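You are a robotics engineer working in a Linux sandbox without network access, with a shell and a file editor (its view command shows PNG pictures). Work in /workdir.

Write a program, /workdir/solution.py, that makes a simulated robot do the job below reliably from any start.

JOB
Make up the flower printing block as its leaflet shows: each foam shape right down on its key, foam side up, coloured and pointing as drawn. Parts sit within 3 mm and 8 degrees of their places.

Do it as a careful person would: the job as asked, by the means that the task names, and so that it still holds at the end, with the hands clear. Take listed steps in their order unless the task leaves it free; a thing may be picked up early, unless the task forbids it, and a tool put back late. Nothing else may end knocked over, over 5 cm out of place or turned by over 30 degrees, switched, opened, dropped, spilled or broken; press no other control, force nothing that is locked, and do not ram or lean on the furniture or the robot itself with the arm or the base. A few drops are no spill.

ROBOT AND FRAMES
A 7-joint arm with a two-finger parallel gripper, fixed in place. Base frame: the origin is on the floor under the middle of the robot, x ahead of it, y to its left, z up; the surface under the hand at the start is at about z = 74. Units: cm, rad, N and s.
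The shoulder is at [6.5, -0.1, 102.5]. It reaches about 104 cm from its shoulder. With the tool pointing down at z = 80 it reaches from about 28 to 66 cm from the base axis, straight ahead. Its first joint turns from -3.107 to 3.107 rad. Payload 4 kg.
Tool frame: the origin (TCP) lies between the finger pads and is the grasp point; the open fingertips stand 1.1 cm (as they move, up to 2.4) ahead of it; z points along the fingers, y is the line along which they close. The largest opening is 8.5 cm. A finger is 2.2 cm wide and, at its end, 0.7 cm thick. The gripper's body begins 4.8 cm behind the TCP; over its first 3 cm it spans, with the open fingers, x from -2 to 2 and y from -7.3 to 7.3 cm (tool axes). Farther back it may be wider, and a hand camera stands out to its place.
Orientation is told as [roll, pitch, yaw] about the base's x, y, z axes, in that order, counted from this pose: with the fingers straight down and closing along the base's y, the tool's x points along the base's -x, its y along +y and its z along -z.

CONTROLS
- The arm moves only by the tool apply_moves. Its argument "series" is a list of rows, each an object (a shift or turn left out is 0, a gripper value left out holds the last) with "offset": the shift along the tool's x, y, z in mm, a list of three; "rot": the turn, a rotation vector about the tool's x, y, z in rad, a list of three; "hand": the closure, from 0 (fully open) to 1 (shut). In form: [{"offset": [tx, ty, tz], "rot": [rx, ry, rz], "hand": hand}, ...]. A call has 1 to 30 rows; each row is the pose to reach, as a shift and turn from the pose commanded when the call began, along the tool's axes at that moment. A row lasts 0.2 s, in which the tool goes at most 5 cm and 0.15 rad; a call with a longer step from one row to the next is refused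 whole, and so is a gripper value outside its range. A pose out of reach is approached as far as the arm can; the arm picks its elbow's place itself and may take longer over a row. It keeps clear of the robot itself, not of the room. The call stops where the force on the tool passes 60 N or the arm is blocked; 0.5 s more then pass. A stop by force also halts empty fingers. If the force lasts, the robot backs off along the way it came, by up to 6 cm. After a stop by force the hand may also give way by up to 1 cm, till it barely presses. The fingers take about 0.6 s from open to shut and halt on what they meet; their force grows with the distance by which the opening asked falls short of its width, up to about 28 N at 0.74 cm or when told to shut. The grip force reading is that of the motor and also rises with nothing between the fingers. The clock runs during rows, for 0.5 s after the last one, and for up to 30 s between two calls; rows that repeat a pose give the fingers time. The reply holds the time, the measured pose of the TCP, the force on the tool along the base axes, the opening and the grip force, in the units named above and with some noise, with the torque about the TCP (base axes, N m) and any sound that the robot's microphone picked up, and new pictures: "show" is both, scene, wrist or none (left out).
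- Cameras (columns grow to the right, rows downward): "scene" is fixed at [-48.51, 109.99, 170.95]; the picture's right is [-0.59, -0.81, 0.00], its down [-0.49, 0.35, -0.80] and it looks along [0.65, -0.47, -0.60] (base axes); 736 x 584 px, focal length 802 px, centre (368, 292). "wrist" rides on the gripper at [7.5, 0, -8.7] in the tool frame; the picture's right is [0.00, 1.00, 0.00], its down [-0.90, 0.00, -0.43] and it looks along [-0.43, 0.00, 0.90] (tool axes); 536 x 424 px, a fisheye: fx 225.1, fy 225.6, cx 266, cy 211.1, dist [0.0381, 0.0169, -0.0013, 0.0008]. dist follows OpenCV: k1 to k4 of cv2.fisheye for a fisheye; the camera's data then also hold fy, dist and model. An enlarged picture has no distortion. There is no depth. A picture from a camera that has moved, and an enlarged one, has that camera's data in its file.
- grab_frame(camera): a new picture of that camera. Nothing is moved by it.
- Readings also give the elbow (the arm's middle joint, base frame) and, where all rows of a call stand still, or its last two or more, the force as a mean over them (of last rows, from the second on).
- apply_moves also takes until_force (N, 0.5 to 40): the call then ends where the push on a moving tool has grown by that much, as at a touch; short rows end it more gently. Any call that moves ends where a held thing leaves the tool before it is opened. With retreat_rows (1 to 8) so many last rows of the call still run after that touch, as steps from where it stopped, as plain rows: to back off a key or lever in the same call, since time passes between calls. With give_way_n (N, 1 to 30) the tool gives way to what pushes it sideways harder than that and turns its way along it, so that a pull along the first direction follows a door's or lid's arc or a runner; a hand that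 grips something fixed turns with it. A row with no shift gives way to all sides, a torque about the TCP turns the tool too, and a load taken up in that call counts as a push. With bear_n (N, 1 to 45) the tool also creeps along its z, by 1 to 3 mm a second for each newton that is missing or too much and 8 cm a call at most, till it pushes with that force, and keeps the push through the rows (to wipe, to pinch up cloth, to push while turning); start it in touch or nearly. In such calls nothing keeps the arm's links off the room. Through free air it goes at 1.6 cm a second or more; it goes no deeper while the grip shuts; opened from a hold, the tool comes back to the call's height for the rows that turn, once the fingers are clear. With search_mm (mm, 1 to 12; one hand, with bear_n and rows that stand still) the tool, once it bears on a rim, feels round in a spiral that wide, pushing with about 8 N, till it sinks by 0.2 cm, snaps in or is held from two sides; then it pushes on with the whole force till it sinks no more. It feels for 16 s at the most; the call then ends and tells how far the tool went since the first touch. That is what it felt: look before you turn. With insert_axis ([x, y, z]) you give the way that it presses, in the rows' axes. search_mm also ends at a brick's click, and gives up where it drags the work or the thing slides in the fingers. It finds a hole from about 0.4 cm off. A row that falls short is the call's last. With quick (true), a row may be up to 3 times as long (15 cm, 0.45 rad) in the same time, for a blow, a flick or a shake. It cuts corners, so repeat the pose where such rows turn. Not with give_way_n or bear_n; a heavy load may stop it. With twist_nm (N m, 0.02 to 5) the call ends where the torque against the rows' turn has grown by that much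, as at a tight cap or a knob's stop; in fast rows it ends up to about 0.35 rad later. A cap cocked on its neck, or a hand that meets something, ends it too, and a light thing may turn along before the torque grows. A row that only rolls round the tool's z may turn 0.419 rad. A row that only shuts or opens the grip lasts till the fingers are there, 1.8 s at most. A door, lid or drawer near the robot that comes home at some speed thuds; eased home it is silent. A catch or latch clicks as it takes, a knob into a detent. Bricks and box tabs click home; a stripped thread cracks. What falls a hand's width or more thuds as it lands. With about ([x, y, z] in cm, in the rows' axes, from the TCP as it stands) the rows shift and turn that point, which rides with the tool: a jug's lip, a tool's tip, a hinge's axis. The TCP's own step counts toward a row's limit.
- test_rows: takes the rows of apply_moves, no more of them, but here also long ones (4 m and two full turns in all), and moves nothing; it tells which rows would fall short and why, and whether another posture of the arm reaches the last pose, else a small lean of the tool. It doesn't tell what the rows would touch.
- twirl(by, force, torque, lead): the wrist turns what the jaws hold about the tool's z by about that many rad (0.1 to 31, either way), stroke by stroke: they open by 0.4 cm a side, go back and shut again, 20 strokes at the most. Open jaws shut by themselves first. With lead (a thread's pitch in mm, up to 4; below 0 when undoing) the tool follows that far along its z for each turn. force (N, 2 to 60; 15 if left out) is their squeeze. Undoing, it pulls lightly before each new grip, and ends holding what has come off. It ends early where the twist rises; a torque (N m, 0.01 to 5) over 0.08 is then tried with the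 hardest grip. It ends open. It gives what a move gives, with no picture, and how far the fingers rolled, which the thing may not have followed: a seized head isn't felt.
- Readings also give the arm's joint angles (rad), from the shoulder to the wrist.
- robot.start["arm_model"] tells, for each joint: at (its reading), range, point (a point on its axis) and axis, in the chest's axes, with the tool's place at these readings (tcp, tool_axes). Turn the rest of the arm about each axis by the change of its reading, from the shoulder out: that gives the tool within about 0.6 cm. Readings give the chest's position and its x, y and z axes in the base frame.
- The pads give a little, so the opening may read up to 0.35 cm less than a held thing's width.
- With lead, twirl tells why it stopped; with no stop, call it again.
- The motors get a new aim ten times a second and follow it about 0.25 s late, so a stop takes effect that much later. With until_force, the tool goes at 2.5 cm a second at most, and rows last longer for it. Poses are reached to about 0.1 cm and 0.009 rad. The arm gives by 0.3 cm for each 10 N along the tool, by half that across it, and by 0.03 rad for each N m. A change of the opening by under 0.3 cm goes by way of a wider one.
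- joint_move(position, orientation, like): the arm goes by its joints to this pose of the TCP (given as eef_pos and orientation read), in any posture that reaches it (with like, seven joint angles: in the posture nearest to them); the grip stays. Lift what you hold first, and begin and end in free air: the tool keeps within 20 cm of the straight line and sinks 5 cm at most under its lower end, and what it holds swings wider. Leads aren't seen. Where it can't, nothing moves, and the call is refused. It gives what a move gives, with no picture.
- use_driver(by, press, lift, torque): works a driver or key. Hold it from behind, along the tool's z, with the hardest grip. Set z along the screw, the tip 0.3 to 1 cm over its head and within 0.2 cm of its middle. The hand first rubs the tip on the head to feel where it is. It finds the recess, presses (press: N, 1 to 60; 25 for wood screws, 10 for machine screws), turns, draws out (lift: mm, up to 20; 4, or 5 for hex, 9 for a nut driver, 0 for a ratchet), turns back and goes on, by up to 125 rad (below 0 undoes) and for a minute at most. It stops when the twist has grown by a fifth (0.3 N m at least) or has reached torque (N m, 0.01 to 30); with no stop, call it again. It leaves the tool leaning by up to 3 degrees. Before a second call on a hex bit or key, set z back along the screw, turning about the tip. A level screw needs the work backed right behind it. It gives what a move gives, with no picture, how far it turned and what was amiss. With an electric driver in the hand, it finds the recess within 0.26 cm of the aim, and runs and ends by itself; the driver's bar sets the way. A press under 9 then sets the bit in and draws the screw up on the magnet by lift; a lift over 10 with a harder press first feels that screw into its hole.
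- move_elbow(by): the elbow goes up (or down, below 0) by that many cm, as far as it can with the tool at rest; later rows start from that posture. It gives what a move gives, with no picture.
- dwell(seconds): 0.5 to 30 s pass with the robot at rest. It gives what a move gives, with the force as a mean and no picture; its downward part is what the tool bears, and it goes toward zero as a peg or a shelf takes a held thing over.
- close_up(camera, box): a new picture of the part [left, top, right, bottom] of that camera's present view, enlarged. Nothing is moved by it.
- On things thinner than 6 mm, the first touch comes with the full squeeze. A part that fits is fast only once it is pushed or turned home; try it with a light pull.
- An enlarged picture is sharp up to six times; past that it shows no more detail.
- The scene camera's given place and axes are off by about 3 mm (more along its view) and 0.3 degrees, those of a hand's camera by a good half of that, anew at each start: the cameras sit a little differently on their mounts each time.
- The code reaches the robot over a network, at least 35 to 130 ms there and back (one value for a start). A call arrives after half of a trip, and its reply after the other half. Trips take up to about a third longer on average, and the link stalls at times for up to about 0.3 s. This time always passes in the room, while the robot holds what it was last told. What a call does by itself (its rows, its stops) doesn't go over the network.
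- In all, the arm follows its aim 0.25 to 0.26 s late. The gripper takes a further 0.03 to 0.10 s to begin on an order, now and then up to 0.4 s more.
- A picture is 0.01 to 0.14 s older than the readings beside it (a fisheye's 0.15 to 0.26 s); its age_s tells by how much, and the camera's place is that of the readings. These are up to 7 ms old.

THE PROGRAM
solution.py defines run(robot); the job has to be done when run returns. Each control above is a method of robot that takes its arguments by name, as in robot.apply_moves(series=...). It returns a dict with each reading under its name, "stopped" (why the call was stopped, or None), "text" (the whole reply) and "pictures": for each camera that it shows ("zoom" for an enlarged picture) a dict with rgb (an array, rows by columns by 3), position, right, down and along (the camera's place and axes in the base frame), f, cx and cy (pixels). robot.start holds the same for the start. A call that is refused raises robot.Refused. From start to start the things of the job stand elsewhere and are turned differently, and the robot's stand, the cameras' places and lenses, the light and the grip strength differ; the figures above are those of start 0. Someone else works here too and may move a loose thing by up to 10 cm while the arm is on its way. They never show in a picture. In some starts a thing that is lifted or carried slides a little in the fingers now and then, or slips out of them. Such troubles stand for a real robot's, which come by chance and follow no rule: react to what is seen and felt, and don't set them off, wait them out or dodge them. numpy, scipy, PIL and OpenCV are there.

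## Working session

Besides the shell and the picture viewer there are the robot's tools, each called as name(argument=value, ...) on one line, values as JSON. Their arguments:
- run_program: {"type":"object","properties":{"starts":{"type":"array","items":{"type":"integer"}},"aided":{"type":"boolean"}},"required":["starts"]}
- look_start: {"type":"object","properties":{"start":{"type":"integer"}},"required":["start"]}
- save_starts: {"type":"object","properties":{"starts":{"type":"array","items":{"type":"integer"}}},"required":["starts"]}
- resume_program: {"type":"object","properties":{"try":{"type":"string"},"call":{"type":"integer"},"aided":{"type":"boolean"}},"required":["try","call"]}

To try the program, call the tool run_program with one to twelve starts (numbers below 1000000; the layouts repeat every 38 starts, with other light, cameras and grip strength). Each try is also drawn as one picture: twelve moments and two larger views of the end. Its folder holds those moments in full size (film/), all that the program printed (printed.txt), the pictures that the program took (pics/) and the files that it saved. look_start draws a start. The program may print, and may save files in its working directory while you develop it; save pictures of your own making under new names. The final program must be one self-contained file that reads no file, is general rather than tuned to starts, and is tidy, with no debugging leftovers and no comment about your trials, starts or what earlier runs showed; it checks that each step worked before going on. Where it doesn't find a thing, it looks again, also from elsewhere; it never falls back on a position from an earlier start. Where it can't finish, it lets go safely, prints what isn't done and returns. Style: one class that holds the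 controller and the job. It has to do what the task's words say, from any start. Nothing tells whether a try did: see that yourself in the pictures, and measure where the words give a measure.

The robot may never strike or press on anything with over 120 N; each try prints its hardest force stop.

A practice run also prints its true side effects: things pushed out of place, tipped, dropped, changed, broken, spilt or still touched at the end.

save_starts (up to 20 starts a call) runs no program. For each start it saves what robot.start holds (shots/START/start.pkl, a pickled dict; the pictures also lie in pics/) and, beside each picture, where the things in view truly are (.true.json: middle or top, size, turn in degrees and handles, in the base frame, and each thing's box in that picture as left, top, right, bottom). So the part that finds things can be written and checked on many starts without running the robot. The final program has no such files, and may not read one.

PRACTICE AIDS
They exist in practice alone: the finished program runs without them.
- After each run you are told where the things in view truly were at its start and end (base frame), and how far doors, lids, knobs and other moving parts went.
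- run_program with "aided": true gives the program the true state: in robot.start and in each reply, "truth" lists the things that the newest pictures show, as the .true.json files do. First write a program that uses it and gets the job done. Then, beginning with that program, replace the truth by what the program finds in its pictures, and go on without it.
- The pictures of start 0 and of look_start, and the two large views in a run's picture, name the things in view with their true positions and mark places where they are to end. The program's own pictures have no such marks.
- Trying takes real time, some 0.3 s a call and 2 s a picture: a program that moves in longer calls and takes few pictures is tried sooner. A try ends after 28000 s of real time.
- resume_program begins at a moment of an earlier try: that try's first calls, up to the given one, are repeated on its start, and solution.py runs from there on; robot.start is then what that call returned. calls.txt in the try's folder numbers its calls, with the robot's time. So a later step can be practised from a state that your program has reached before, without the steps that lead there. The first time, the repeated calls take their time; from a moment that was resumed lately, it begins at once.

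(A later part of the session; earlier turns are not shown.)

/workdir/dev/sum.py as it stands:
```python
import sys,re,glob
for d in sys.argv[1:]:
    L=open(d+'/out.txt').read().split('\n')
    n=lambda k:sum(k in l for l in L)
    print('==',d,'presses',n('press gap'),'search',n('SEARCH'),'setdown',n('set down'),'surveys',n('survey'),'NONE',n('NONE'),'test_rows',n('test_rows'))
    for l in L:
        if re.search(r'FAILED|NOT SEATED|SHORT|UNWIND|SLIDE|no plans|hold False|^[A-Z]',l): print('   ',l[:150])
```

run_program(starts=[55,54,76,77,78,80,85,86,87,88,97,101])

```text
start 55: the program ran to its end; ended at 896 s after 604 calls; force stops 0; side effects: none; picture: runs/029_start55/film.png
truly, at the start (base frame, cm): flower centre middle [67.8, 2.5, 74.6], turned 3.0 degrees; pink petal middle [69.4, -21.0, 74.6], turned 9.0 degrees; purple petal middle [53.0, 10.9, 75.5], turned -40.0 degrees; pink petal middle [30.2, 3.1, 74.6], turned 103.0 degrees; purple petal middle [29.4, -30.0, 74.6], turned 41.0 degrees; pink petal middle [50.4, 25.5, 75.5], turned -22.0 degrees; purple petal middle [51.5, -19.0, 75.5], turned -45.0 degrees; flower stem middle [29.0, -20.3, 74.7], turned -74.0 degrees; leaf shape middle [35.4, 14.8, 75.5], turned -9.0 degrees; leaf shape middle [54.9, -32.3, 75.5], turned -155.0 degrees; pot shape middle [42.7, -20.9, 75.5], turned -40.0 degrees; raindrop shape middle [31.1, 23.5, 75.4], turned 160.0 degrees; raindrop shape middle [64.4, -9.5, 75.2], turned 50.0 degrees; printing block middle [47.5, -3.0, 76.0], turned -90.0 degrees; work board middle [47.5, -3.0, 74.8], turned -90.0 degrees
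truly, at the end (base frame, cm): flower centre middle [52.4, -2.8, 77.1], turned -90.0 degrees; pink petal middle [48.3, -0.5, 77.1], turned 150.0 degrees; purple petal middle [56.5, -5.2, 77.1], turned -30.0 degrees; pink petal middle [52.4, -7.6, 77.1], turned -90.0 degrees; purple petal middle [48.3, -5.3, 77.1], turned -149.0 degrees; pink petal middle [56.5, -0.5, 77.1], turned 30.0 degrees; purple petal middle [52.4, 1.9, 77.1], turned 90.0 degrees; flower stem middle [42.8, -2.9, 77.1], turned 0.0 degrees; leaf shape middle [42.4, -7.5, 77.1], turned -60.0 degrees; leaf shape middle [42.4, 1.7, 77.1], turned -120.0 degrees; pot shape middle [37.3, -3.0, 77.1], turned -90.0 degrees; raindrop shape middle [58.0, -9.8, 77.1], turned -180.0 degrees; raindrop shape middle [58.0, 4.1, 77.1], turned 180.0 degrees; printing block middle [47.6, -2.9, 76.0], turned -90.0 degrees; work board middle [47.5, -3.0, 74.8], turned -90.0 degrees; yellow t-shirt middle [45.0, -43.4, 77.2], its own corners (two of the hem, then the upper outer ends) [[41.8, -41.2, 74.1], [41.8, -43.1, 74.3], [46.6, -52.4, 74.1], [38.6, -37.2, 74.6]], the middle of its top edge [56.2, -40.0, 74.4], 21% lying open
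Trying again: the shape slipped out of the fingers.
All shapes are on their keys.
[896s c604] END [1.14 0.97 1.08]

start 54: the program ran to its end; ended at 668 s after 464 calls; force stops 0; side effects: none; picture: runs/029_start54/film.png
truly, at the start (base frame, cm): flower centre middle [6.2, 55.1, 75.5], turned -38.0 degrees; pink petal middle [21.9, 31.3, 74.6], turned -105.0 degrees; purple petal middle [29.3, 69.1, 75.5], turned 62.0 degrees; pink petal middle [13.0, 64.6, 75.5], turned 15.0 degrees; purple petal middle [46.0, 30.6, 75.5], turned -132.0 degrees; pink petal middle [15.9, 41.5, 75.1], turned -35.0 degrees; purple petal middle [31.5, 26.7, 75.5], turned -138.0 degrees; flower stem middle [61.1, 39.5, 75.5], turned -127.0 degrees; leaf shape middle [15.3, 54.4, 75.5], turned 33.0 degrees; leaf shape middle [51.3, 28.7, 75.5], turned -109.0 degrees; pot shape middle [40.7, 35.0, 75.5], turned -40.0 degrees; raindrop shape middle [4.1, 62.4, 75.5], turned -70.0 degrees; raindrop shape middle [42.1, 41.4, 75.5], turned 5.0 degrees; yellow t-shirt middle [59.0, 18.8, 77.2], its own corners (two of the hem, then the upper outer ends) [[55.2, 18.1, 74.1], [56.5, 16.7, 74.3], [66.5, 13.5, 74.1], [50.1, 18.6, 74.6]], the middle of its top edge [64.5, 29.1, 74.4], 21% lying open; printing block middle [32.2, 49.1, 76.0], turned -45.0 degrees; work board middle [32.2, 49.1, 74.8], turned -45.0 degrees
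truly, at the end (base frame, cm): flower centre middle [35.5, 52.5, 77.1], turned -46.0 degrees; pink petal middle [36.8, 57.1, 77.1], turned 75.0 degrees; purple petal middle [40.2, 53.7, 77.1], turned 15.0 degrees; pink petal middle [38.9, 49.1, 77.1], turned -45.0 degrees; purple petal middle [32.2, 55.9, 77.1], turned 135.0 degrees; pink petal middle [30.9, 51.3, 77.1], turned -165.0 degrees; purple petal middle [34.3, 47.9, 77.1], turned -105.0 degrees; flower stem middle [28.8, 45.7, 77.1], turned -135.0 degrees; leaf shape middle [31.7, 42.2, 77.1], turned -15.0 degrees; leaf shape middle [25.2, 48.7, 77.1], turned -75.0 degrees; pot shape middle [24.8, 41.9, 77.1], turned -45.0 degrees; raindrop shape middle [44.4, 51.5, 77.1], turned -135.0 degrees; raindrop shape middle [34.6, 61.4, 77.1], turned -135.0 degrees; printing block middle [32.1, 49.1, 76.0], turned -45.0 degrees; work board middle [32.2, 49.2, 74.8], turned -45.0 degrees; yellow t-shirt middle [59.0, 18.8, 77.2], its own corners (two of the hem, then the upper outer ends) [[55.2, 18.1, 74.1], [56.5, 16.7, 74.3], [66.5, 13.5, 74.1], [50.1, 18.6, 74.6]], the middle of its top edge [64.5, 29.1, 74.4], 21% lying open
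Trying again: the pink petal is no longer where it was.
All shapes are on their keys.
[668s c464] END [1.19 1.12 0.96]

start 76: the program ran to its end; ended at 818 s after 571 calls; force stops 0; side effects: none; picture: runs/029_start76/film.png
truly, at the start (base frame, cm): flower centre middle [18.0, 40.9, 75.5], turned -136.0 degrees; pink petal middle [66.2, 34.1, 75.5], turned 154.0 degrees; purple petal middle [24.1, 62.9, 75.4], turned -170.0 degrees; pink petal middle [38.5, 58.3, 75.5], turned 139.0 degrees; purple petal middle [47.9, 10.2, 75.4], turned -91.0 degrees; pink petal middle [20.0, 34.2, 74.6], turned -64.0 degrees; purple petal middle [26.5, 29.9, 75.0], turned -20.0 degrees; flower stem middle [41.9, 20.3, 75.5], turned -114.0 degrees; leaf shape middle [22.4, 45.9, 75.5], turned -45.0 degrees; leaf shape middle [60.2, 23.5, 75.5], turned -34.0 degrees; pot shape middle [47.9, 24.4, 75.5], turned 103.0 degrees; raindrop shape middle [14.0, 47.7, 75.5], turned 153.0 degrees; raindrop shape middle [59.6, 45.3, 75.3], turned 39.0 degrees; printing block middle [42.8, 38.5, 76.0], turned -45.0 degrees; work board middle [42.8, 38.5, 74.8], turned -45.0 degrees; yellow t-shirt middle [69.6, 8.2, 77.2], its own corners (two of the hem, then the upper outer ends) [[65.8, 7.5, 74.1], [67.1, 6.1, 74.3], [77.1, 2.9, 74.1], [60.7, 8.0, 74.6]], the middle of its top edge [75.1, 18.5, 74.4], 21% lying open
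truly, at the end (base frame, cm): flower centre middle [46.1, 42.1, 77.1], turned -45.0 degrees; pink petal middle [47.4, 46.6, 77.1], turned 75.0 degrees; purple petal middle [50.8, 43.3, 77.1], turned 15.0 degrees; pink petal middle [49.6, 38.7, 77.1], turned -44.0 degrees; purple petal middle [44.9, 37.4, 77.1], turned -105.0 degrees; pink petal middle [41.5, 40.8, 77.1], turned -165.0 degrees; purple petal middle [42.8, 45.4, 77.1], turned 136.0 degrees; flower stem middle [39.4, 35.2, 77.1], turned -134.0 degrees; leaf shape middle [35.8, 38.2, 77.1], turned -75.0 degrees; leaf shape middle [42.4, 31.7, 77.1], turned -15.0 degrees; pot shape middle [35.5, 31.4, 77.1], turned -45.0 degrees; raindrop shape middle [45.1, 51.0, 77.1], turned -135.0 degrees; raindrop shape middle [55.1, 41.1, 77.1], turned -135.0 degrees; printing block middle [42.8, 38.6, 76.0], turned -45.0 degrees; work board middle [42.8, 38.6, 74.8], turned -45.0 degrees; yellow t-shirt middle [69.6, 8.2, 77.2], its own corners (two of the hem, then the upper outer ends) [[65.8, 7.5, 74.1], [67.1, 6.1, 74.3], [77.1, 2.9, 74.1], [60.7, 8.0, 74.6]], the middle of its top edge [75.1, 18.5, 74.4], 21% lying open
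All shapes are on their keys.
[818s c571] END [0.8  0.81 1.  ]

start 77: the program ran to its end; ended at 708 s after 468 calls; force stops 0; side effects: none; picture: runs/029_start77/film.png
truly, at the start (base frame, cm): flower centre middle [35.4, 20.6, 75.2], turned -133.0 degrees; pink petal middle [34.5, 13.2, 75.1], turned 180.0 degrees; purple petal middle [49.4, 45.6, 75.5], turned 47.0 degrees; pink petal middle [35.9, 48.1, 74.6], turned -156.0 degrees; purple petal middle [36.8, -8.9, 75.5], turned 35.0 degrees; pink petal middle [55.9, 45.7, 75.5], turned -179.0 degrees; purple petal middle [68.1, -4.4, 75.5], turned 13.0 degrees; flower stem middle [63.0, -8.0, 75.5], turned -105.0 degrees; leaf shape middle [41.1, 29.5, 75.5], turned 150.0 degrees; leaf shape middle [57.4, -5.6, 75.5], turned -123.0 degrees; pot shape middle [44.0, 0.2, 75.5], turned -90.0 degrees; raindrop shape middle [42.6, 43.3, 75.5], turned -109.0 degrees; raindrop shape middle [70.6, 9.5, 74.8], turned 105.0 degrees; printing block middle [52.5, 17.0, 76.0], turned -90.0 degrees; work board middle [52.5, 17.0, 74.8], turned -90.0 degrees; orange t-shirt middle [47.5, 59.4, 77.2], its own corners (two of the hem, then the upper outer ends) [[50.7, 57.2, 74.1], [50.7, 59.2, 74.3], [45.9, 68.4, 74.1], [53.9, 53.2, 74.6]], the middle of its top edge [36.4, 56.0, 74.4], 21% lying open
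truly, at the end (base frame, cm): flower centre middle [57.3, 17.1, 77.1], turned -90.0 degrees; pink petal middle [61.5, 19.5, 77.1], turned 30.0 degrees; purple petal middle [57.3, 21.9, 77.1], turned 90.0 degrees; pink petal middle [53.2, 19.5, 77.1], turned 150.0 degrees; purple petal middle [53.2, 14.6, 77.1], turned -150.0 degrees; pink petal middle [57.4, 12.3, 77.1], turned -89.0 degrees; purple petal middle [61.5, 14.7, 77.1], turned -30.0 degrees; flower stem middle [47.8, 17.1, 77.1], turned 1.0 degrees; leaf shape middle [47.4, 12.4, 77.1], turned 120.0 degrees; leaf shape middle [47.3, 21.7, 77.1], turned -121.0 degrees; pot shape middle [42.3, 17.0, 77.1], turned -90.0 degrees; raindrop shape middle [62.9, 24.1, 77.1], turned -180.0 degrees; raindrop shape middle [63.0, 10.1, 77.1], turned -180.0 degrees; printing block middle [52.5, 17.1, 76.0], turned -90.0 degrees; work board middle [52.5, 17.0, 74.8], turned -90.0 degrees
All shapes are on their keys.
[708s c468] END [0.74 0.69 0.96]

start 78: the program ran to its end; ended at 882 s after 617 calls; force stops 0; side effects: none; picture: runs/029_start78/film.png
truly, at the start (base frame, cm): flower centre middle [24.6, 59.7, 75.5], turned -56.0 degrees; pink petal middle [58.1, 41.0, 75.5], turned 36.0 degrees; purple petal middle [33.7, 68.4, 75.5], turned -2.0 degrees; pink petal middle [15.8, 40.3, 74.6], turned -70.0 degrees; purple petal middle [28.4, 29.1, 75.1], turned -29.0 degrees; pink petal middle [47.5, 65.2, 74.6], turned 11.0 degrees; purple petal middle [67.5, 43.0, 74.6], turned -84.0 degrees; flower stem middle [33.2, 21.4, 74.6], turned -41.0 degrees; leaf shape middle [17.0, 49.1, 75.5], turned -24.0 degrees; leaf shape middle [61.5, 32.5, 75.5], turned -179.0 degrees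; pot shape middle [47.6, 30.5, 75.5], turned 162.0 degrees; raindrop shape middle [4.4, 51.5, 74.8], turned -18.0 degrees; raindrop shape middle [55.0, 50.5, 75.2], turned -169.0 degrees; yellow t-shirt middle [62.5, 15.3, 77.2], its own corners (two of the hem, then the upper outer ends) [[58.7, 14.5, 74.1], [60.1, 13.2, 74.3], [70.0, 10.0, 74.1], [53.6, 15.1, 74.6]], the middle of its top edge [68.0, 25.5, 74.4], 21% lying open
truly, at the end (base frame, cm): flower centre middle [39.1, 48.9, 77.1], turned -45.0 degrees; pink petal middle [40.4, 53.5, 77.1], turned 75.0 degrees; purple petal middle [43.8, 50.1, 77.1], turned 15.0 degrees; pink petal middle [42.5, 45.5, 77.1], turned -45.0 degrees; purple petal middle [37.8, 44.3, 77.1], turned -105.0 degrees; pink petal middle [34.5, 47.6, 77.1], turned -165.0 degrees; purple petal middle [35.8, 52.3, 77.1], turned 134.0 degrees; flower stem middle [32.3, 42.2, 77.1], turned 45.0 degrees; leaf shape middle [35.3, 38.6, 77.1], turned -15.0 degrees; leaf shape middle [28.8, 45.1, 77.1], turned -75.0 degrees; pot shape middle [28.4, 38.3, 77.1], turned -45.0 degrees; raindrop shape middle [48.0, 47.9, 77.1], turned -135.0 degrees; raindrop shape middle [38.1, 57.8, 77.1], turned -134.0 degrees; printing block middle [35.7, 45.5, 76.0], turned -45.0 degrees; work board middle [35.7, 45.6, 74.8], turned -45.0 degrees
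Trying again: the shape slipped out of the fingers.
All shapes are on their keys.
[882s c617] END [1.12 0.89 1.01]

start 80: the program ran to its end; ended at 661 s after 445 calls; force stops 0; side effects: none; picture: runs/029_start80/film.png
truly, at the start (base frame, cm): flower centre middle [46.0, 52.5, 75.5], turned 100.0 degrees; pink petal middle [29.7, 20.0, 75.5], turned -172.0 degrees; purple petal middle [38.3, 46.8, 75.5], turned 87.0 degrees; pink petal middle [55.1, 51.3, 75.5], turned 123.0 degrees; purple petal middle [54.3, 6.5, 75.5], turned -149.0 degrees; pink petal middle [46.6, 47.0, 75.5], turned 33.0 degrees; purple petal middle [23.7, 35.9, 74.6], turned 114.0 degrees; flower stem middle [59.3, 22.9, 75.3], turned 61.0 degrees; leaf shape middle [29.6, 46.8, 75.5], turned 179.0 degrees; leaf shape middle [46.5, 7.5, 75.5], turned -60.0 degrees; pot shape middle [39.0, 14.1, 75.5], turned 13.0 degrees; raindrop shape middle [28.5, 57.8, 75.5], turned 41.0 degrees; raindrop shape middle [71.8, 17.7, 74.6], turned 169.0 degrees; printing block middle [42.5, 32.0, 76.0], turned -90.0 degrees; work board middle [42.5, 32.0, 74.8], turned -90.0 degrees; yellow t-shirt middle [40.0, -8.4, 77.2], its own corners (two of the hem, then the upper outer ends) [[36.8, -6.2, 74.1], [36.8, -8.2, 74.3], [41.6, -17.4, 74.1], [33.6, -2.2, 74.6]], the middle of its top edge [51.1, -5.0, 74.4], 21% lying open
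truly, at the end (base frame, cm): flower centre middle [47.3, 32.1, 77.1], turned 90.0 degrees; pink petal middle [43.2, 34.5, 77.1], turned 150.0 degrees; purple petal middle [51.5, 29.7, 77.1], turned -31.0 degrees; pink petal middle [51.4, 34.5, 77.1], turned 30.0 degrees; purple petal middle [43.2, 29.6, 77.1], turned -150.0 degrees; pink petal middle [47.3, 27.3, 77.1], turned -90.0 degrees; purple petal middle [47.3, 36.8, 77.1], turned 90.0 degrees; flower stem middle [37.7, 32.1, 77.1], turned 0.0 degrees; leaf shape middle [37.3, 27.5, 77.1], turned 119.0 degrees; leaf shape middle [37.3, 36.7, 77.1], turned 60.0 degrees; pot shape middle [32.2, 32.1, 77.1], turned -90.0 degrees; raindrop shape middle [52.9, 39.1, 77.1], turned 180.0 degrees; raindrop shape middle [52.9, 25.1, 77.1], turned 180.0 degrees; printing block middle [42.5, 32.1, 76.0], turned -90.0 degrees; work board middle [42.5, 32.0, 74.8], turned -90.0 degrees
All shapes are on their keys.
[661s c445] END [1.06 1.08 0.91]

start 85: the program ran to its end; ended at 695 s after 466 calls; force stops 0; side effects: none; picture: runs/029_start85/film.png
truly, at the start (base frame, cm): flower centre middle [44.8, 35.3, 75.5], turned -28.0 degrees; pink petal middle [29.2, -11.6, 74.6], turned -97.0 degrees; purple petal middle [56.7, 28.9, 75.5], turned 135.0 degrees; pink petal middle [38.7, 19.6, 75.5], turned 98.0 degrees; purple petal middle [57.4, -20.3, 75.5], turned 66.0 degrees; pink petal middle [64.5, 6.6, 75.3], turned -173.0 degrees; purple petal middle [38.4, -16.3, 75.5], turned -24.0 degrees; flower stem middle [30.5, -21.9, 75.3], turned -44.0 degrees; leaf shape middle [32.6, 24.0, 75.5], turned 20.0 degrees; leaf shape middle [48.1, -16.0, 75.5], turned 144.0 degrees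; pot shape middle [43.5, -9.0, 75.5], turned -85.0 degrees; raindrop shape middle [33.5, 35.0, 75.5], turned -110.0 degrees; raindrop shape middle [69.8, 1.1, 74.6], turned 174.0 degrees; printing block middle [47.5, 7.0, 76.0], turned -90.0 degrees; work board middle [47.5, 7.0, 74.8], turned -90.0 degrees; yellow t-shirt middle [45.0, -33.4, 77.2], its own corners (two of the hem, then the upper outer ends) [[41.8, -31.2, 74.1], [41.8, -33.1, 74.3], [46.6, -42.4, 74.1], [38.6, -27.2, 74.6]], the middle of its top edge [56.2, -30.0, 74.4], 21% lying open
truly, at the end (base frame, cm): flower centre middle [52.4, 7.1, 77.1], turned -90.0 degrees; pink petal middle [48.2, 9.5, 77.1], turned 150.0 degrees; purple petal middle [52.3, 11.9, 77.1], turned 90.0 degrees; pink petal middle [52.4, 2.3, 77.1], turned -90.0 degrees; purple petal middle [48.2, 4.7, 77.1], turned -150.0 degrees; pink petal middle [56.5, 9.5, 77.1], turned 30.0 degrees; purple petal middle [56.5, 4.7, 77.1], turned -30.0 degrees; flower stem middle [42.8, 7.1, 77.1], turned 0.0 degrees; leaf shape middle [42.3, 2.5, 77.1], turned -60.0 degrees; leaf shape middle [42.4, 11.7, 77.1], turned -120.0 degrees; pot shape middle [37.3, 7.1, 77.1], turned -90.0 degrees; raindrop shape middle [57.9, 14.1, 77.1], turned -180.0 degrees; raindrop shape middle [58.0, 0.1, 77.1], turned -180.0 degrees; printing block middle [47.5, 7.1, 76.0], turned -90.0 degrees; work board middle [47.5, 7.0, 74.8], turned -90.0 degrees
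Trying again: the purple petal is no longer where it was.
All shapes are on their keys.
[695s c466] END [1.04 0.75 0.99]

start 86: the program ran to its end; ended at 740 s after 500 calls; force stops 0; side effects: none; picture: runs/029_start86/film.png
truly, at the start (base frame, cm): flower centre middle [33.0, 33.0, 74.6], turned 76.0 degrees; pink petal middle [38.7, -1.9, 75.5], turned 170.0 degrees; purple petal middle [48.5, 31.0, 75.5], turned -53.0 degrees; pink petal middle [62.4, 31.1, 75.5], turned 12.0 degrees; purple petal middle [35.5, -15.2, 74.6], turned -36.0 degrees; pink petal middle [69.4, 22.3, 75.1], turned -102.0 degrees; purple petal middle [56.3, -2.5, 75.5], turned -66.0 degrees; flower stem middle [74.0, 8.6, 74.6], turned -146.0 degrees; leaf shape middle [34.6, 26.4, 74.6], turned 108.0 degrees; leaf shape middle [63.4, -8.8, 75.5], turned -129.0 degrees; pot shape middle [48.5, 1.0, 75.5], turned -85.0 degrees; raindrop shape middle [40.9, 38.1, 75.5], turned -79.0 degrees; raindrop shape middle [65.4, 2.4, 75.5], turned 141.0 degrees; printing block middle [52.5, 17.0, 76.0], turned -90.0 degrees; work board middle [52.5, 17.0, 74.8], turned -90.0 degrees; orange t-shirt middle [47.5, 59.4, 77.2], its own corners (two of the hem, then the upper outer ends) [[50.7, 57.3, 74.1], [50.7, 59.2, 74.3], [45.9, 68.5, 74.1], [53.9, 53.3, 74.6]], the middle of its top edge [36.3, 56.0, 74.4], 21% lying open
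truly, at the end (base frame, cm): flower centre middle [57.4, 17.2, 77.1], turned 91.0 degrees; pink petal middle [61.5, 19.6, 77.1], turned 30.0 degrees; purple petal middle [61.5, 14.8, 77.1], turned -30.0 degrees; pink petal middle [57.4, 12.4, 77.1], turned -90.0 degrees; purple petal middle [53.3, 14.7, 77.1], turned -151.0 degrees; pink petal middle [53.2, 19.6, 77.1], turned 150.0 degrees; purple petal middle [57.3, 21.9, 77.1], turned 91.0 degrees; flower stem middle [47.8, 17.1, 77.1], turned 0.0 degrees; leaf shape middle [47.4, 12.5, 77.1], turned 120.0 degrees; leaf shape middle [47.4, 21.7, 77.1], turned -120.0 degrees; pot shape middle [42.3, 17.1, 77.1], turned -90.0 degrees; raindrop shape middle [63.0, 10.2, 77.1], turned -180.0 degrees; raindrop shape middle [63.0, 24.2, 77.1], turned -179.0 degrees; printing block middle [52.6, 17.1, 76.0], turned -90.0 degrees; work board middle [52.5, 17.1, 74.8], turned -90.0 degrees
All shapes are on their keys.
[740s c500] END [0.92 0.76 1.05]

start 87: the program ran to its end; ended at 669 s after 467 calls; force stops 0; side effects: none; picture: runs/029_start87/film.png
truly, at the start (base frame, cm): flower centre middle [19.8, 26.0, 74.6], turned -21.0 degrees; pink petal middle [59.5, 26.4, 75.5], turned -122.0 degrees; purple petal middle [2.1, 45.4, 74.6], turned 95.0 degrees; pink petal middle [28.9, 64.8, 75.5], turned 99.0 degrees; purple petal middle [36.4, 21.3, 75.5], turned -56.0 degrees; pink petal middle [20.8, 66.1, 75.5], turned -116.0 degrees; purple petal middle [39.5, 10.0, 74.6], turned 159.0 degrees; flower stem middle [47.9, 16.8, 75.5], turned -47.0 degrees; leaf shape middle [21.8, 42.4, 75.5], turned -118.0 degrees; leaf shape middle [53.5, 21.9, 75.5], turned 20.0 degrees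; pot shape middle [44.2, 24.4, 75.5], turned -40.0 degrees; raindrop shape middle [12.8, 49.1, 75.5], turned -18.0 degrees; raindrop shape middle [57.2, 41.7, 74.6], turned 126.0 degrees; printing block middle [35.7, 38.5, 76.0], turned -45.0 degrees; work board middle [35.7, 38.5, 74.8], turned -45.0 degrees
truly, at the end (base frame, cm): flower centre middle [39.1, 41.9, 77.1], turned 136.0 degrees; pink petal middle [34.5, 40.7, 77.1], turned -165.0 degrees; purple petal middle [35.8, 45.3, 77.1], turned 135.0 degrees; pink petal middle [40.4, 46.5, 77.1], turned 75.0 degrees; purple petal middle [43.7, 43.2, 77.1], turned 15.0 degrees; pink petal middle [42.6, 38.5, 77.1], turned -45.0 degrees; purple petal middle [37.9, 37.3, 77.1], turned -105.0 degrees; flower stem middle [32.4, 35.1, 77.1], turned -135.0 degrees; leaf shape middle [35.3, 31.6, 77.1], turned -15.0 degrees; leaf shape middle [28.8, 38.1, 77.1], turned 105.0 degrees; pot shape middle [28.5, 31.2, 77.1], turned -45.0 degrees; raindrop shape middle [38.1, 50.8, 77.1], turned -135.0 degrees; raindrop shape middle [48.0, 40.9, 77.1], turned -135.0 degrees; printing block middle [35.7, 38.5, 76.0], turned -45.0 degrees; work board middle [35.7, 38.5, 74.8], turned -45.0 degrees; yellow t-shirt middle [62.5, 8.2, 77.2], its own corners (two of the hem, then the upper outer ends) [[58.7, 7.5, 74.1], [60.1, 6.1, 74.3], [70.0, 2.9, 74.1], [53.6, 8.0, 74.6]], the middle of its top edge [68.0, 18.5, 74.4], 21% lying open
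All shapes are on their keys.
[669s c467] END [1.01 0.91 0.94]

start 88: the program ran to its end; ended at 719 s after 484 calls; force stops 0; side effects: none; picture: runs/029_start88/film.png
truly, at the start (base frame, cm): flower centre middle [10.0, 36.3, 74.6], turned -140.0 degrees; pink petal middle [39.1, 8.8, 74.6], turned 2.0 degrees; purple petal middle [34.4, 56.1, 75.5], turned 7.0 degrees; pink petal middle [50.3, 48.2, 74.6], turned -23.0 degrees; purple petal middle [45.6, 2.0, 74.6], turned 36.0 degrees; pink petal middle [27.9, 58.7, 75.5], turned -22.0 degrees; purple petal middle [56.4, 18.4, 75.5], turned 128.0 degrees; flower stem middle [64.6, 39.6, 74.6], turned -130.0 degrees; leaf shape middle [15.2, 37.7, 75.5], turned -42.0 degrees; leaf shape middle [65.2, 20.4, 75.5], turned -2.0 degrees; pot shape middle [45.0, 23.2, 75.5], turned 37.0 degrees; raindrop shape middle [11.2, 43.9, 75.5], turned -93.0 degrees; raindrop shape middle [62.0, 30.3, 75.5], turned 36.0 degrees; yellow t-shirt middle [66.0, 4.7, 77.2], its own corners (two of the hem, then the upper outer ends) [[62.2, 3.9, 74.1], [63.6, 2.6, 74.3], [73.5, -0.6, 74.1], [57.2, 4.5, 74.6]], the middle of its top edge [71.5, 14.9, 74.4], 21% lying open
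truly, at the end (base frame, cm): flower centre middle [42.7, 38.3, 77.1], turned 135.0 degrees; pink petal middle [38.1, 37.2, 77.1], turned -165.0 degrees; purple petal middle [47.3, 39.6, 77.1], turned 15.0 degrees; pink petal middle [43.9, 43.0, 77.1], turned 75.0 degrees; purple petal middle [41.5, 33.7, 77.1], turned -105.0 degrees; pink petal middle [46.1, 35.0, 77.1], turned -45.0 degrees; purple petal middle [39.3, 41.8, 77.1], turned 134.0 degrees; flower stem middle [35.9, 31.6, 77.1], turned -135.0 degrees; leaf shape middle [32.4, 34.5, 77.1], turned -75.0 degrees; leaf shape middle [38.9, 28.0, 77.1], turned -15.0 degrees; pot shape middle [32.0, 27.7, 77.1], turned -46.0 degrees; raindrop shape middle [41.7, 47.3, 77.1], turned -134.0 degrees; raindrop shape middle [51.6, 37.4, 77.1], turned -135.0 degrees; printing block middle [39.3, 35.0, 76.0], turned -45.0 degrees; work board middle [39.3, 35.0, 74.8], turned -45.0 degrees; yellow t-shirt middle [66.0, 4.7, 77.2], its own corners (two of the hem, then the upper outer ends) [[62.2, 3.9, 74.1], [63.6, 2.6, 74.3], [73.5, -0.6, 74.1], [57.2, 4.5, 74.6]], the middle of its top edge [71.5, 14.9, 74.4], 21% lying open
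Trying again: the shape slipped out of the fingers.
All shapes are on their keys.
[719s c484] END [0.84 0.86 0.91]

start 97: the program ran to its end; ended at 624 s after 430 calls; force stops 0; side effects: none; picture: runs/029_start97/film.png
truly, at the start (base frame, cm): flower centre middle [61.7, 11.1, 75.5], turned 107.0 degrees; pink petal middle [28.5, -8.7, 74.6], turned -13.0 degrees; purple petal middle [43.0, 17.7, 75.5], turned -129.0 degrees; pink petal middle [57.5, 23.3, 75.5], turned 60.0 degrees; purple petal middle [48.8, -28.4, 75.5], turned -177.0 degrees; pink petal middle [42.0, 10.9, 75.5], turned 155.0 degrees; purple petal middle [72.6, -18.6, 74.6], turned -13.0 degrees; flower stem middle [71.0, -8.2, 74.6], turned 46.0 degrees; leaf shape middle [31.6, 14.1, 75.5], turned 132.0 degrees; leaf shape middle [55.1, -31.2, 75.5], turned 135.0 degrees; pot shape middle [41.5, -23.2, 75.5], turned 140.0 degrees; raindrop shape middle [36.7, 27.0, 75.5], turned -13.0 degrees; raindrop shape middle [58.1, -17.0, 75.5], turned 164.0 degrees; printing block middle [47.5, -3.0, 76.0], turned -90.0 degrees; work board middle [47.5, -3.0, 74.8], turned -90.0 degrees; yellow t-shirt middle [45.0, -43.4, 77.2], its own corners (two of the hem, then the upper outer ends) [[41.8, -41.2, 74.1], [41.8, -43.2, 74.3], [46.6, -52.4, 74.1], [38.6, -37.2, 74.6]], the middle of its top edge [56.1, -40.0, 74.4], 21% lying open
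truly, at the end (base frame, cm): flower centre middle [52.3, -2.9, 77.1], turned 90.0 degrees; pink petal middle [56.5, -0.5, 77.1], turned 30.0 degrees; purple petal middle [56.5, -5.3, 77.1], turned -30.0 degrees; pink petal middle [48.2, -0.6, 77.1], turned 150.0 degrees; purple petal middle [52.3, 1.9, 77.1], turned 91.0 degrees; pink petal middle [52.4, -7.7, 77.1], turned -89.0 degrees; purple petal middle [48.3, -5.3, 77.1], turned -152.0 degrees; flower stem middle [42.8, -3.0, 77.1], turned 0.0 degrees; leaf shape middle [42.4, -7.6, 77.1], turned 120.0 degrees; leaf shape middle [42.3, 1.6, 77.1], turned 60.0 degrees; pot shape middle [37.3, -3.0, 77.1], turned -90.0 degrees; raindrop shape middle [58.0, -9.9, 77.1], turned -180.0 degrees; raindrop shape middle [57.9, 4.1, 77.1], turned 180.0 degrees; printing block middle [47.6, -2.9, 76.0], turned -90.0 degrees; work board middle [47.5, -3.0, 74.8], turned -90.0 degrees
All shapes are on their keys.
[624s c430] END [0.91 0.78 0.98]

start 101: the program ran to its end; ended at 664 s after 444 calls; force stops 0; side effects: none; picture: runs/029_start101/film.png
truly, at the start (base frame, cm): flower centre middle [10.7, 50.3, 75.5], turned 156.0 degrees; pink petal middle [9.9, 35.8, 74.6], turned -18.0 degrees; purple petal middle [19.7, 64.5, 75.5], turned -54.0 degrees; pink petal middle [27.4, 67.0, 75.5], turned 110.0 degrees; purple petal middle [30.9, 17.1, 74.6], turned 49.0 degrees; pink petal middle [13.1, 70.2, 75.5], turned -96.0 degrees; purple petal middle [25.3, 22.4, 74.6], turned 74.0 degrees; flower stem middle [21.2, 27.7, 74.6], turned 109.0 degrees; leaf shape middle [4.6, 46.1, 75.3], turned 104.0 degrees; leaf shape middle [48.9, 24.7, 75.5], turned -118.0 degrees; pot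 shape middle [38.7, 28.0, 75.5], turned -35.0 degrees; raindrop shape middle [4.2, 57.6, 75.5], turned -52.0 degrees; raindrop shape middle [41.8, 39.5, 75.5], turned 119.0 degrees
truly, at the end (base frame, cm): flower centre middle [32.1, 49.0, 77.1], turned 135.0 degrees; pink petal middle [33.4, 53.6, 77.1], turned 75.0 degrees; purple petal middle [36.8, 50.3, 77.1], turned 15.0 degrees; pink petal middle [35.5, 45.6, 77.1], turned -45.0 degrees; purple petal middle [30.9, 44.4, 77.1], turned -105.0 degrees; pink petal middle [27.5, 47.8, 77.1], turned -165.0 degrees; purple petal middle [28.7, 52.4, 77.1], turned 135.0 degrees; flower stem middle [25.3, 42.3, 77.1], turned 45.0 degrees; leaf shape middle [21.8, 45.2, 77.1], turned 105.0 degrees; leaf shape middle [28.3, 38.7, 77.1], turned -15.0 degrees; pot shape middle [21.5, 38.4, 77.1], turned -45.0 degrees; raindrop shape middle [41.0, 48.1, 77.1], turned -135.0 degrees; raindrop shape middle [31.1, 57.9, 77.1], turned -135.0 degrees; printing block middle [28.7, 45.6, 76.0], turned -45.0 degrees; work board middle [28.6, 45.6, 74.8], turned -45.0 degrees
All shapes are on their keys.
[664s c444] END [1.36 1.14 0.96]
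```

```bash
cd /workdir && ls && ls runs | tail -20 && python dev/sum.py runs/029_* | head -150
```

```text
core.py
dev
lg.py
mk.py
mont.py
pics
runs
shots
solution.py
start0
028_start54
028_start55
028_start56
028_start57
028_start58
028_start61
028_start64
028_start65
029_start101
029_start54
029_start55
029_start76
029_start77
029_start78
029_start80
029_start85
029_start86
029_start87
029_start88
029_start97
== runs/029_start101 presses 13 search 2 setdown 2 surveys 1 NONE 0 test_rows 0
    All shapes are on their keys.
== runs/029_start54 presses 14 search 0 setdown 2 surveys 1 NONE 0 test_rows 0
    Trying again: the pink petal is no longer where it was.
    All shapes are on their keys.
== runs/029_start55 presses 18 search 2 setdown 7 surveys 2 NONE 0 test_rows 3
    Trying again: the shape slipped out of the fingers.
    All shapes are on their keys.
== runs/029_start76 presses 19 search 3 setdown 7 surveys 1 NONE 0 test_rows 9
    All shapes are on their keys.
== runs/029_start77 presses 20 search 1 setdown 3 surveys 1 NONE 0 test_rows 0
    All shapes are on their keys.
== runs/029_start78 presses 15 search 0 setdown 9 surveys 1 NONE 0 test_rows 3
    Trying again: the shape slipped out of the fingers.
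    All shapes are on their keys.
== runs/029_start80 presses 23 search 2 setdown 1 surveys 1 NONE 0 test_rows 0
    All shapes are on their keys.
== runs/029_start85 presses 15 search 1 setdown 3 surveys 1 NONE 0 test_rows 0
    Trying again: the purple petal is no longer where it was.
    All shapes are on their keys.
== runs/029_start86 presses 15 search 3 setdown 4 surveys 1 NONE 0 test_rows 3
    All shapes are on their keys.
== runs/029_start87 presses 22 search 0 setdown 3 surveys 1 NONE 0 test_rows 0
    All shapes are on their keys.
== runs/029_start88 presses 16 search 0 setdown 3 surveys 1 NONE 0 test_rows 0
    Trying again: the shape slipped out of the fingers.
    All shapes are on their keys.
== runs/029_start97 presses 13 search 2 setdown 2 surveys 1 NONE 0 test_rows 0
    All shapes are on their keys.
```

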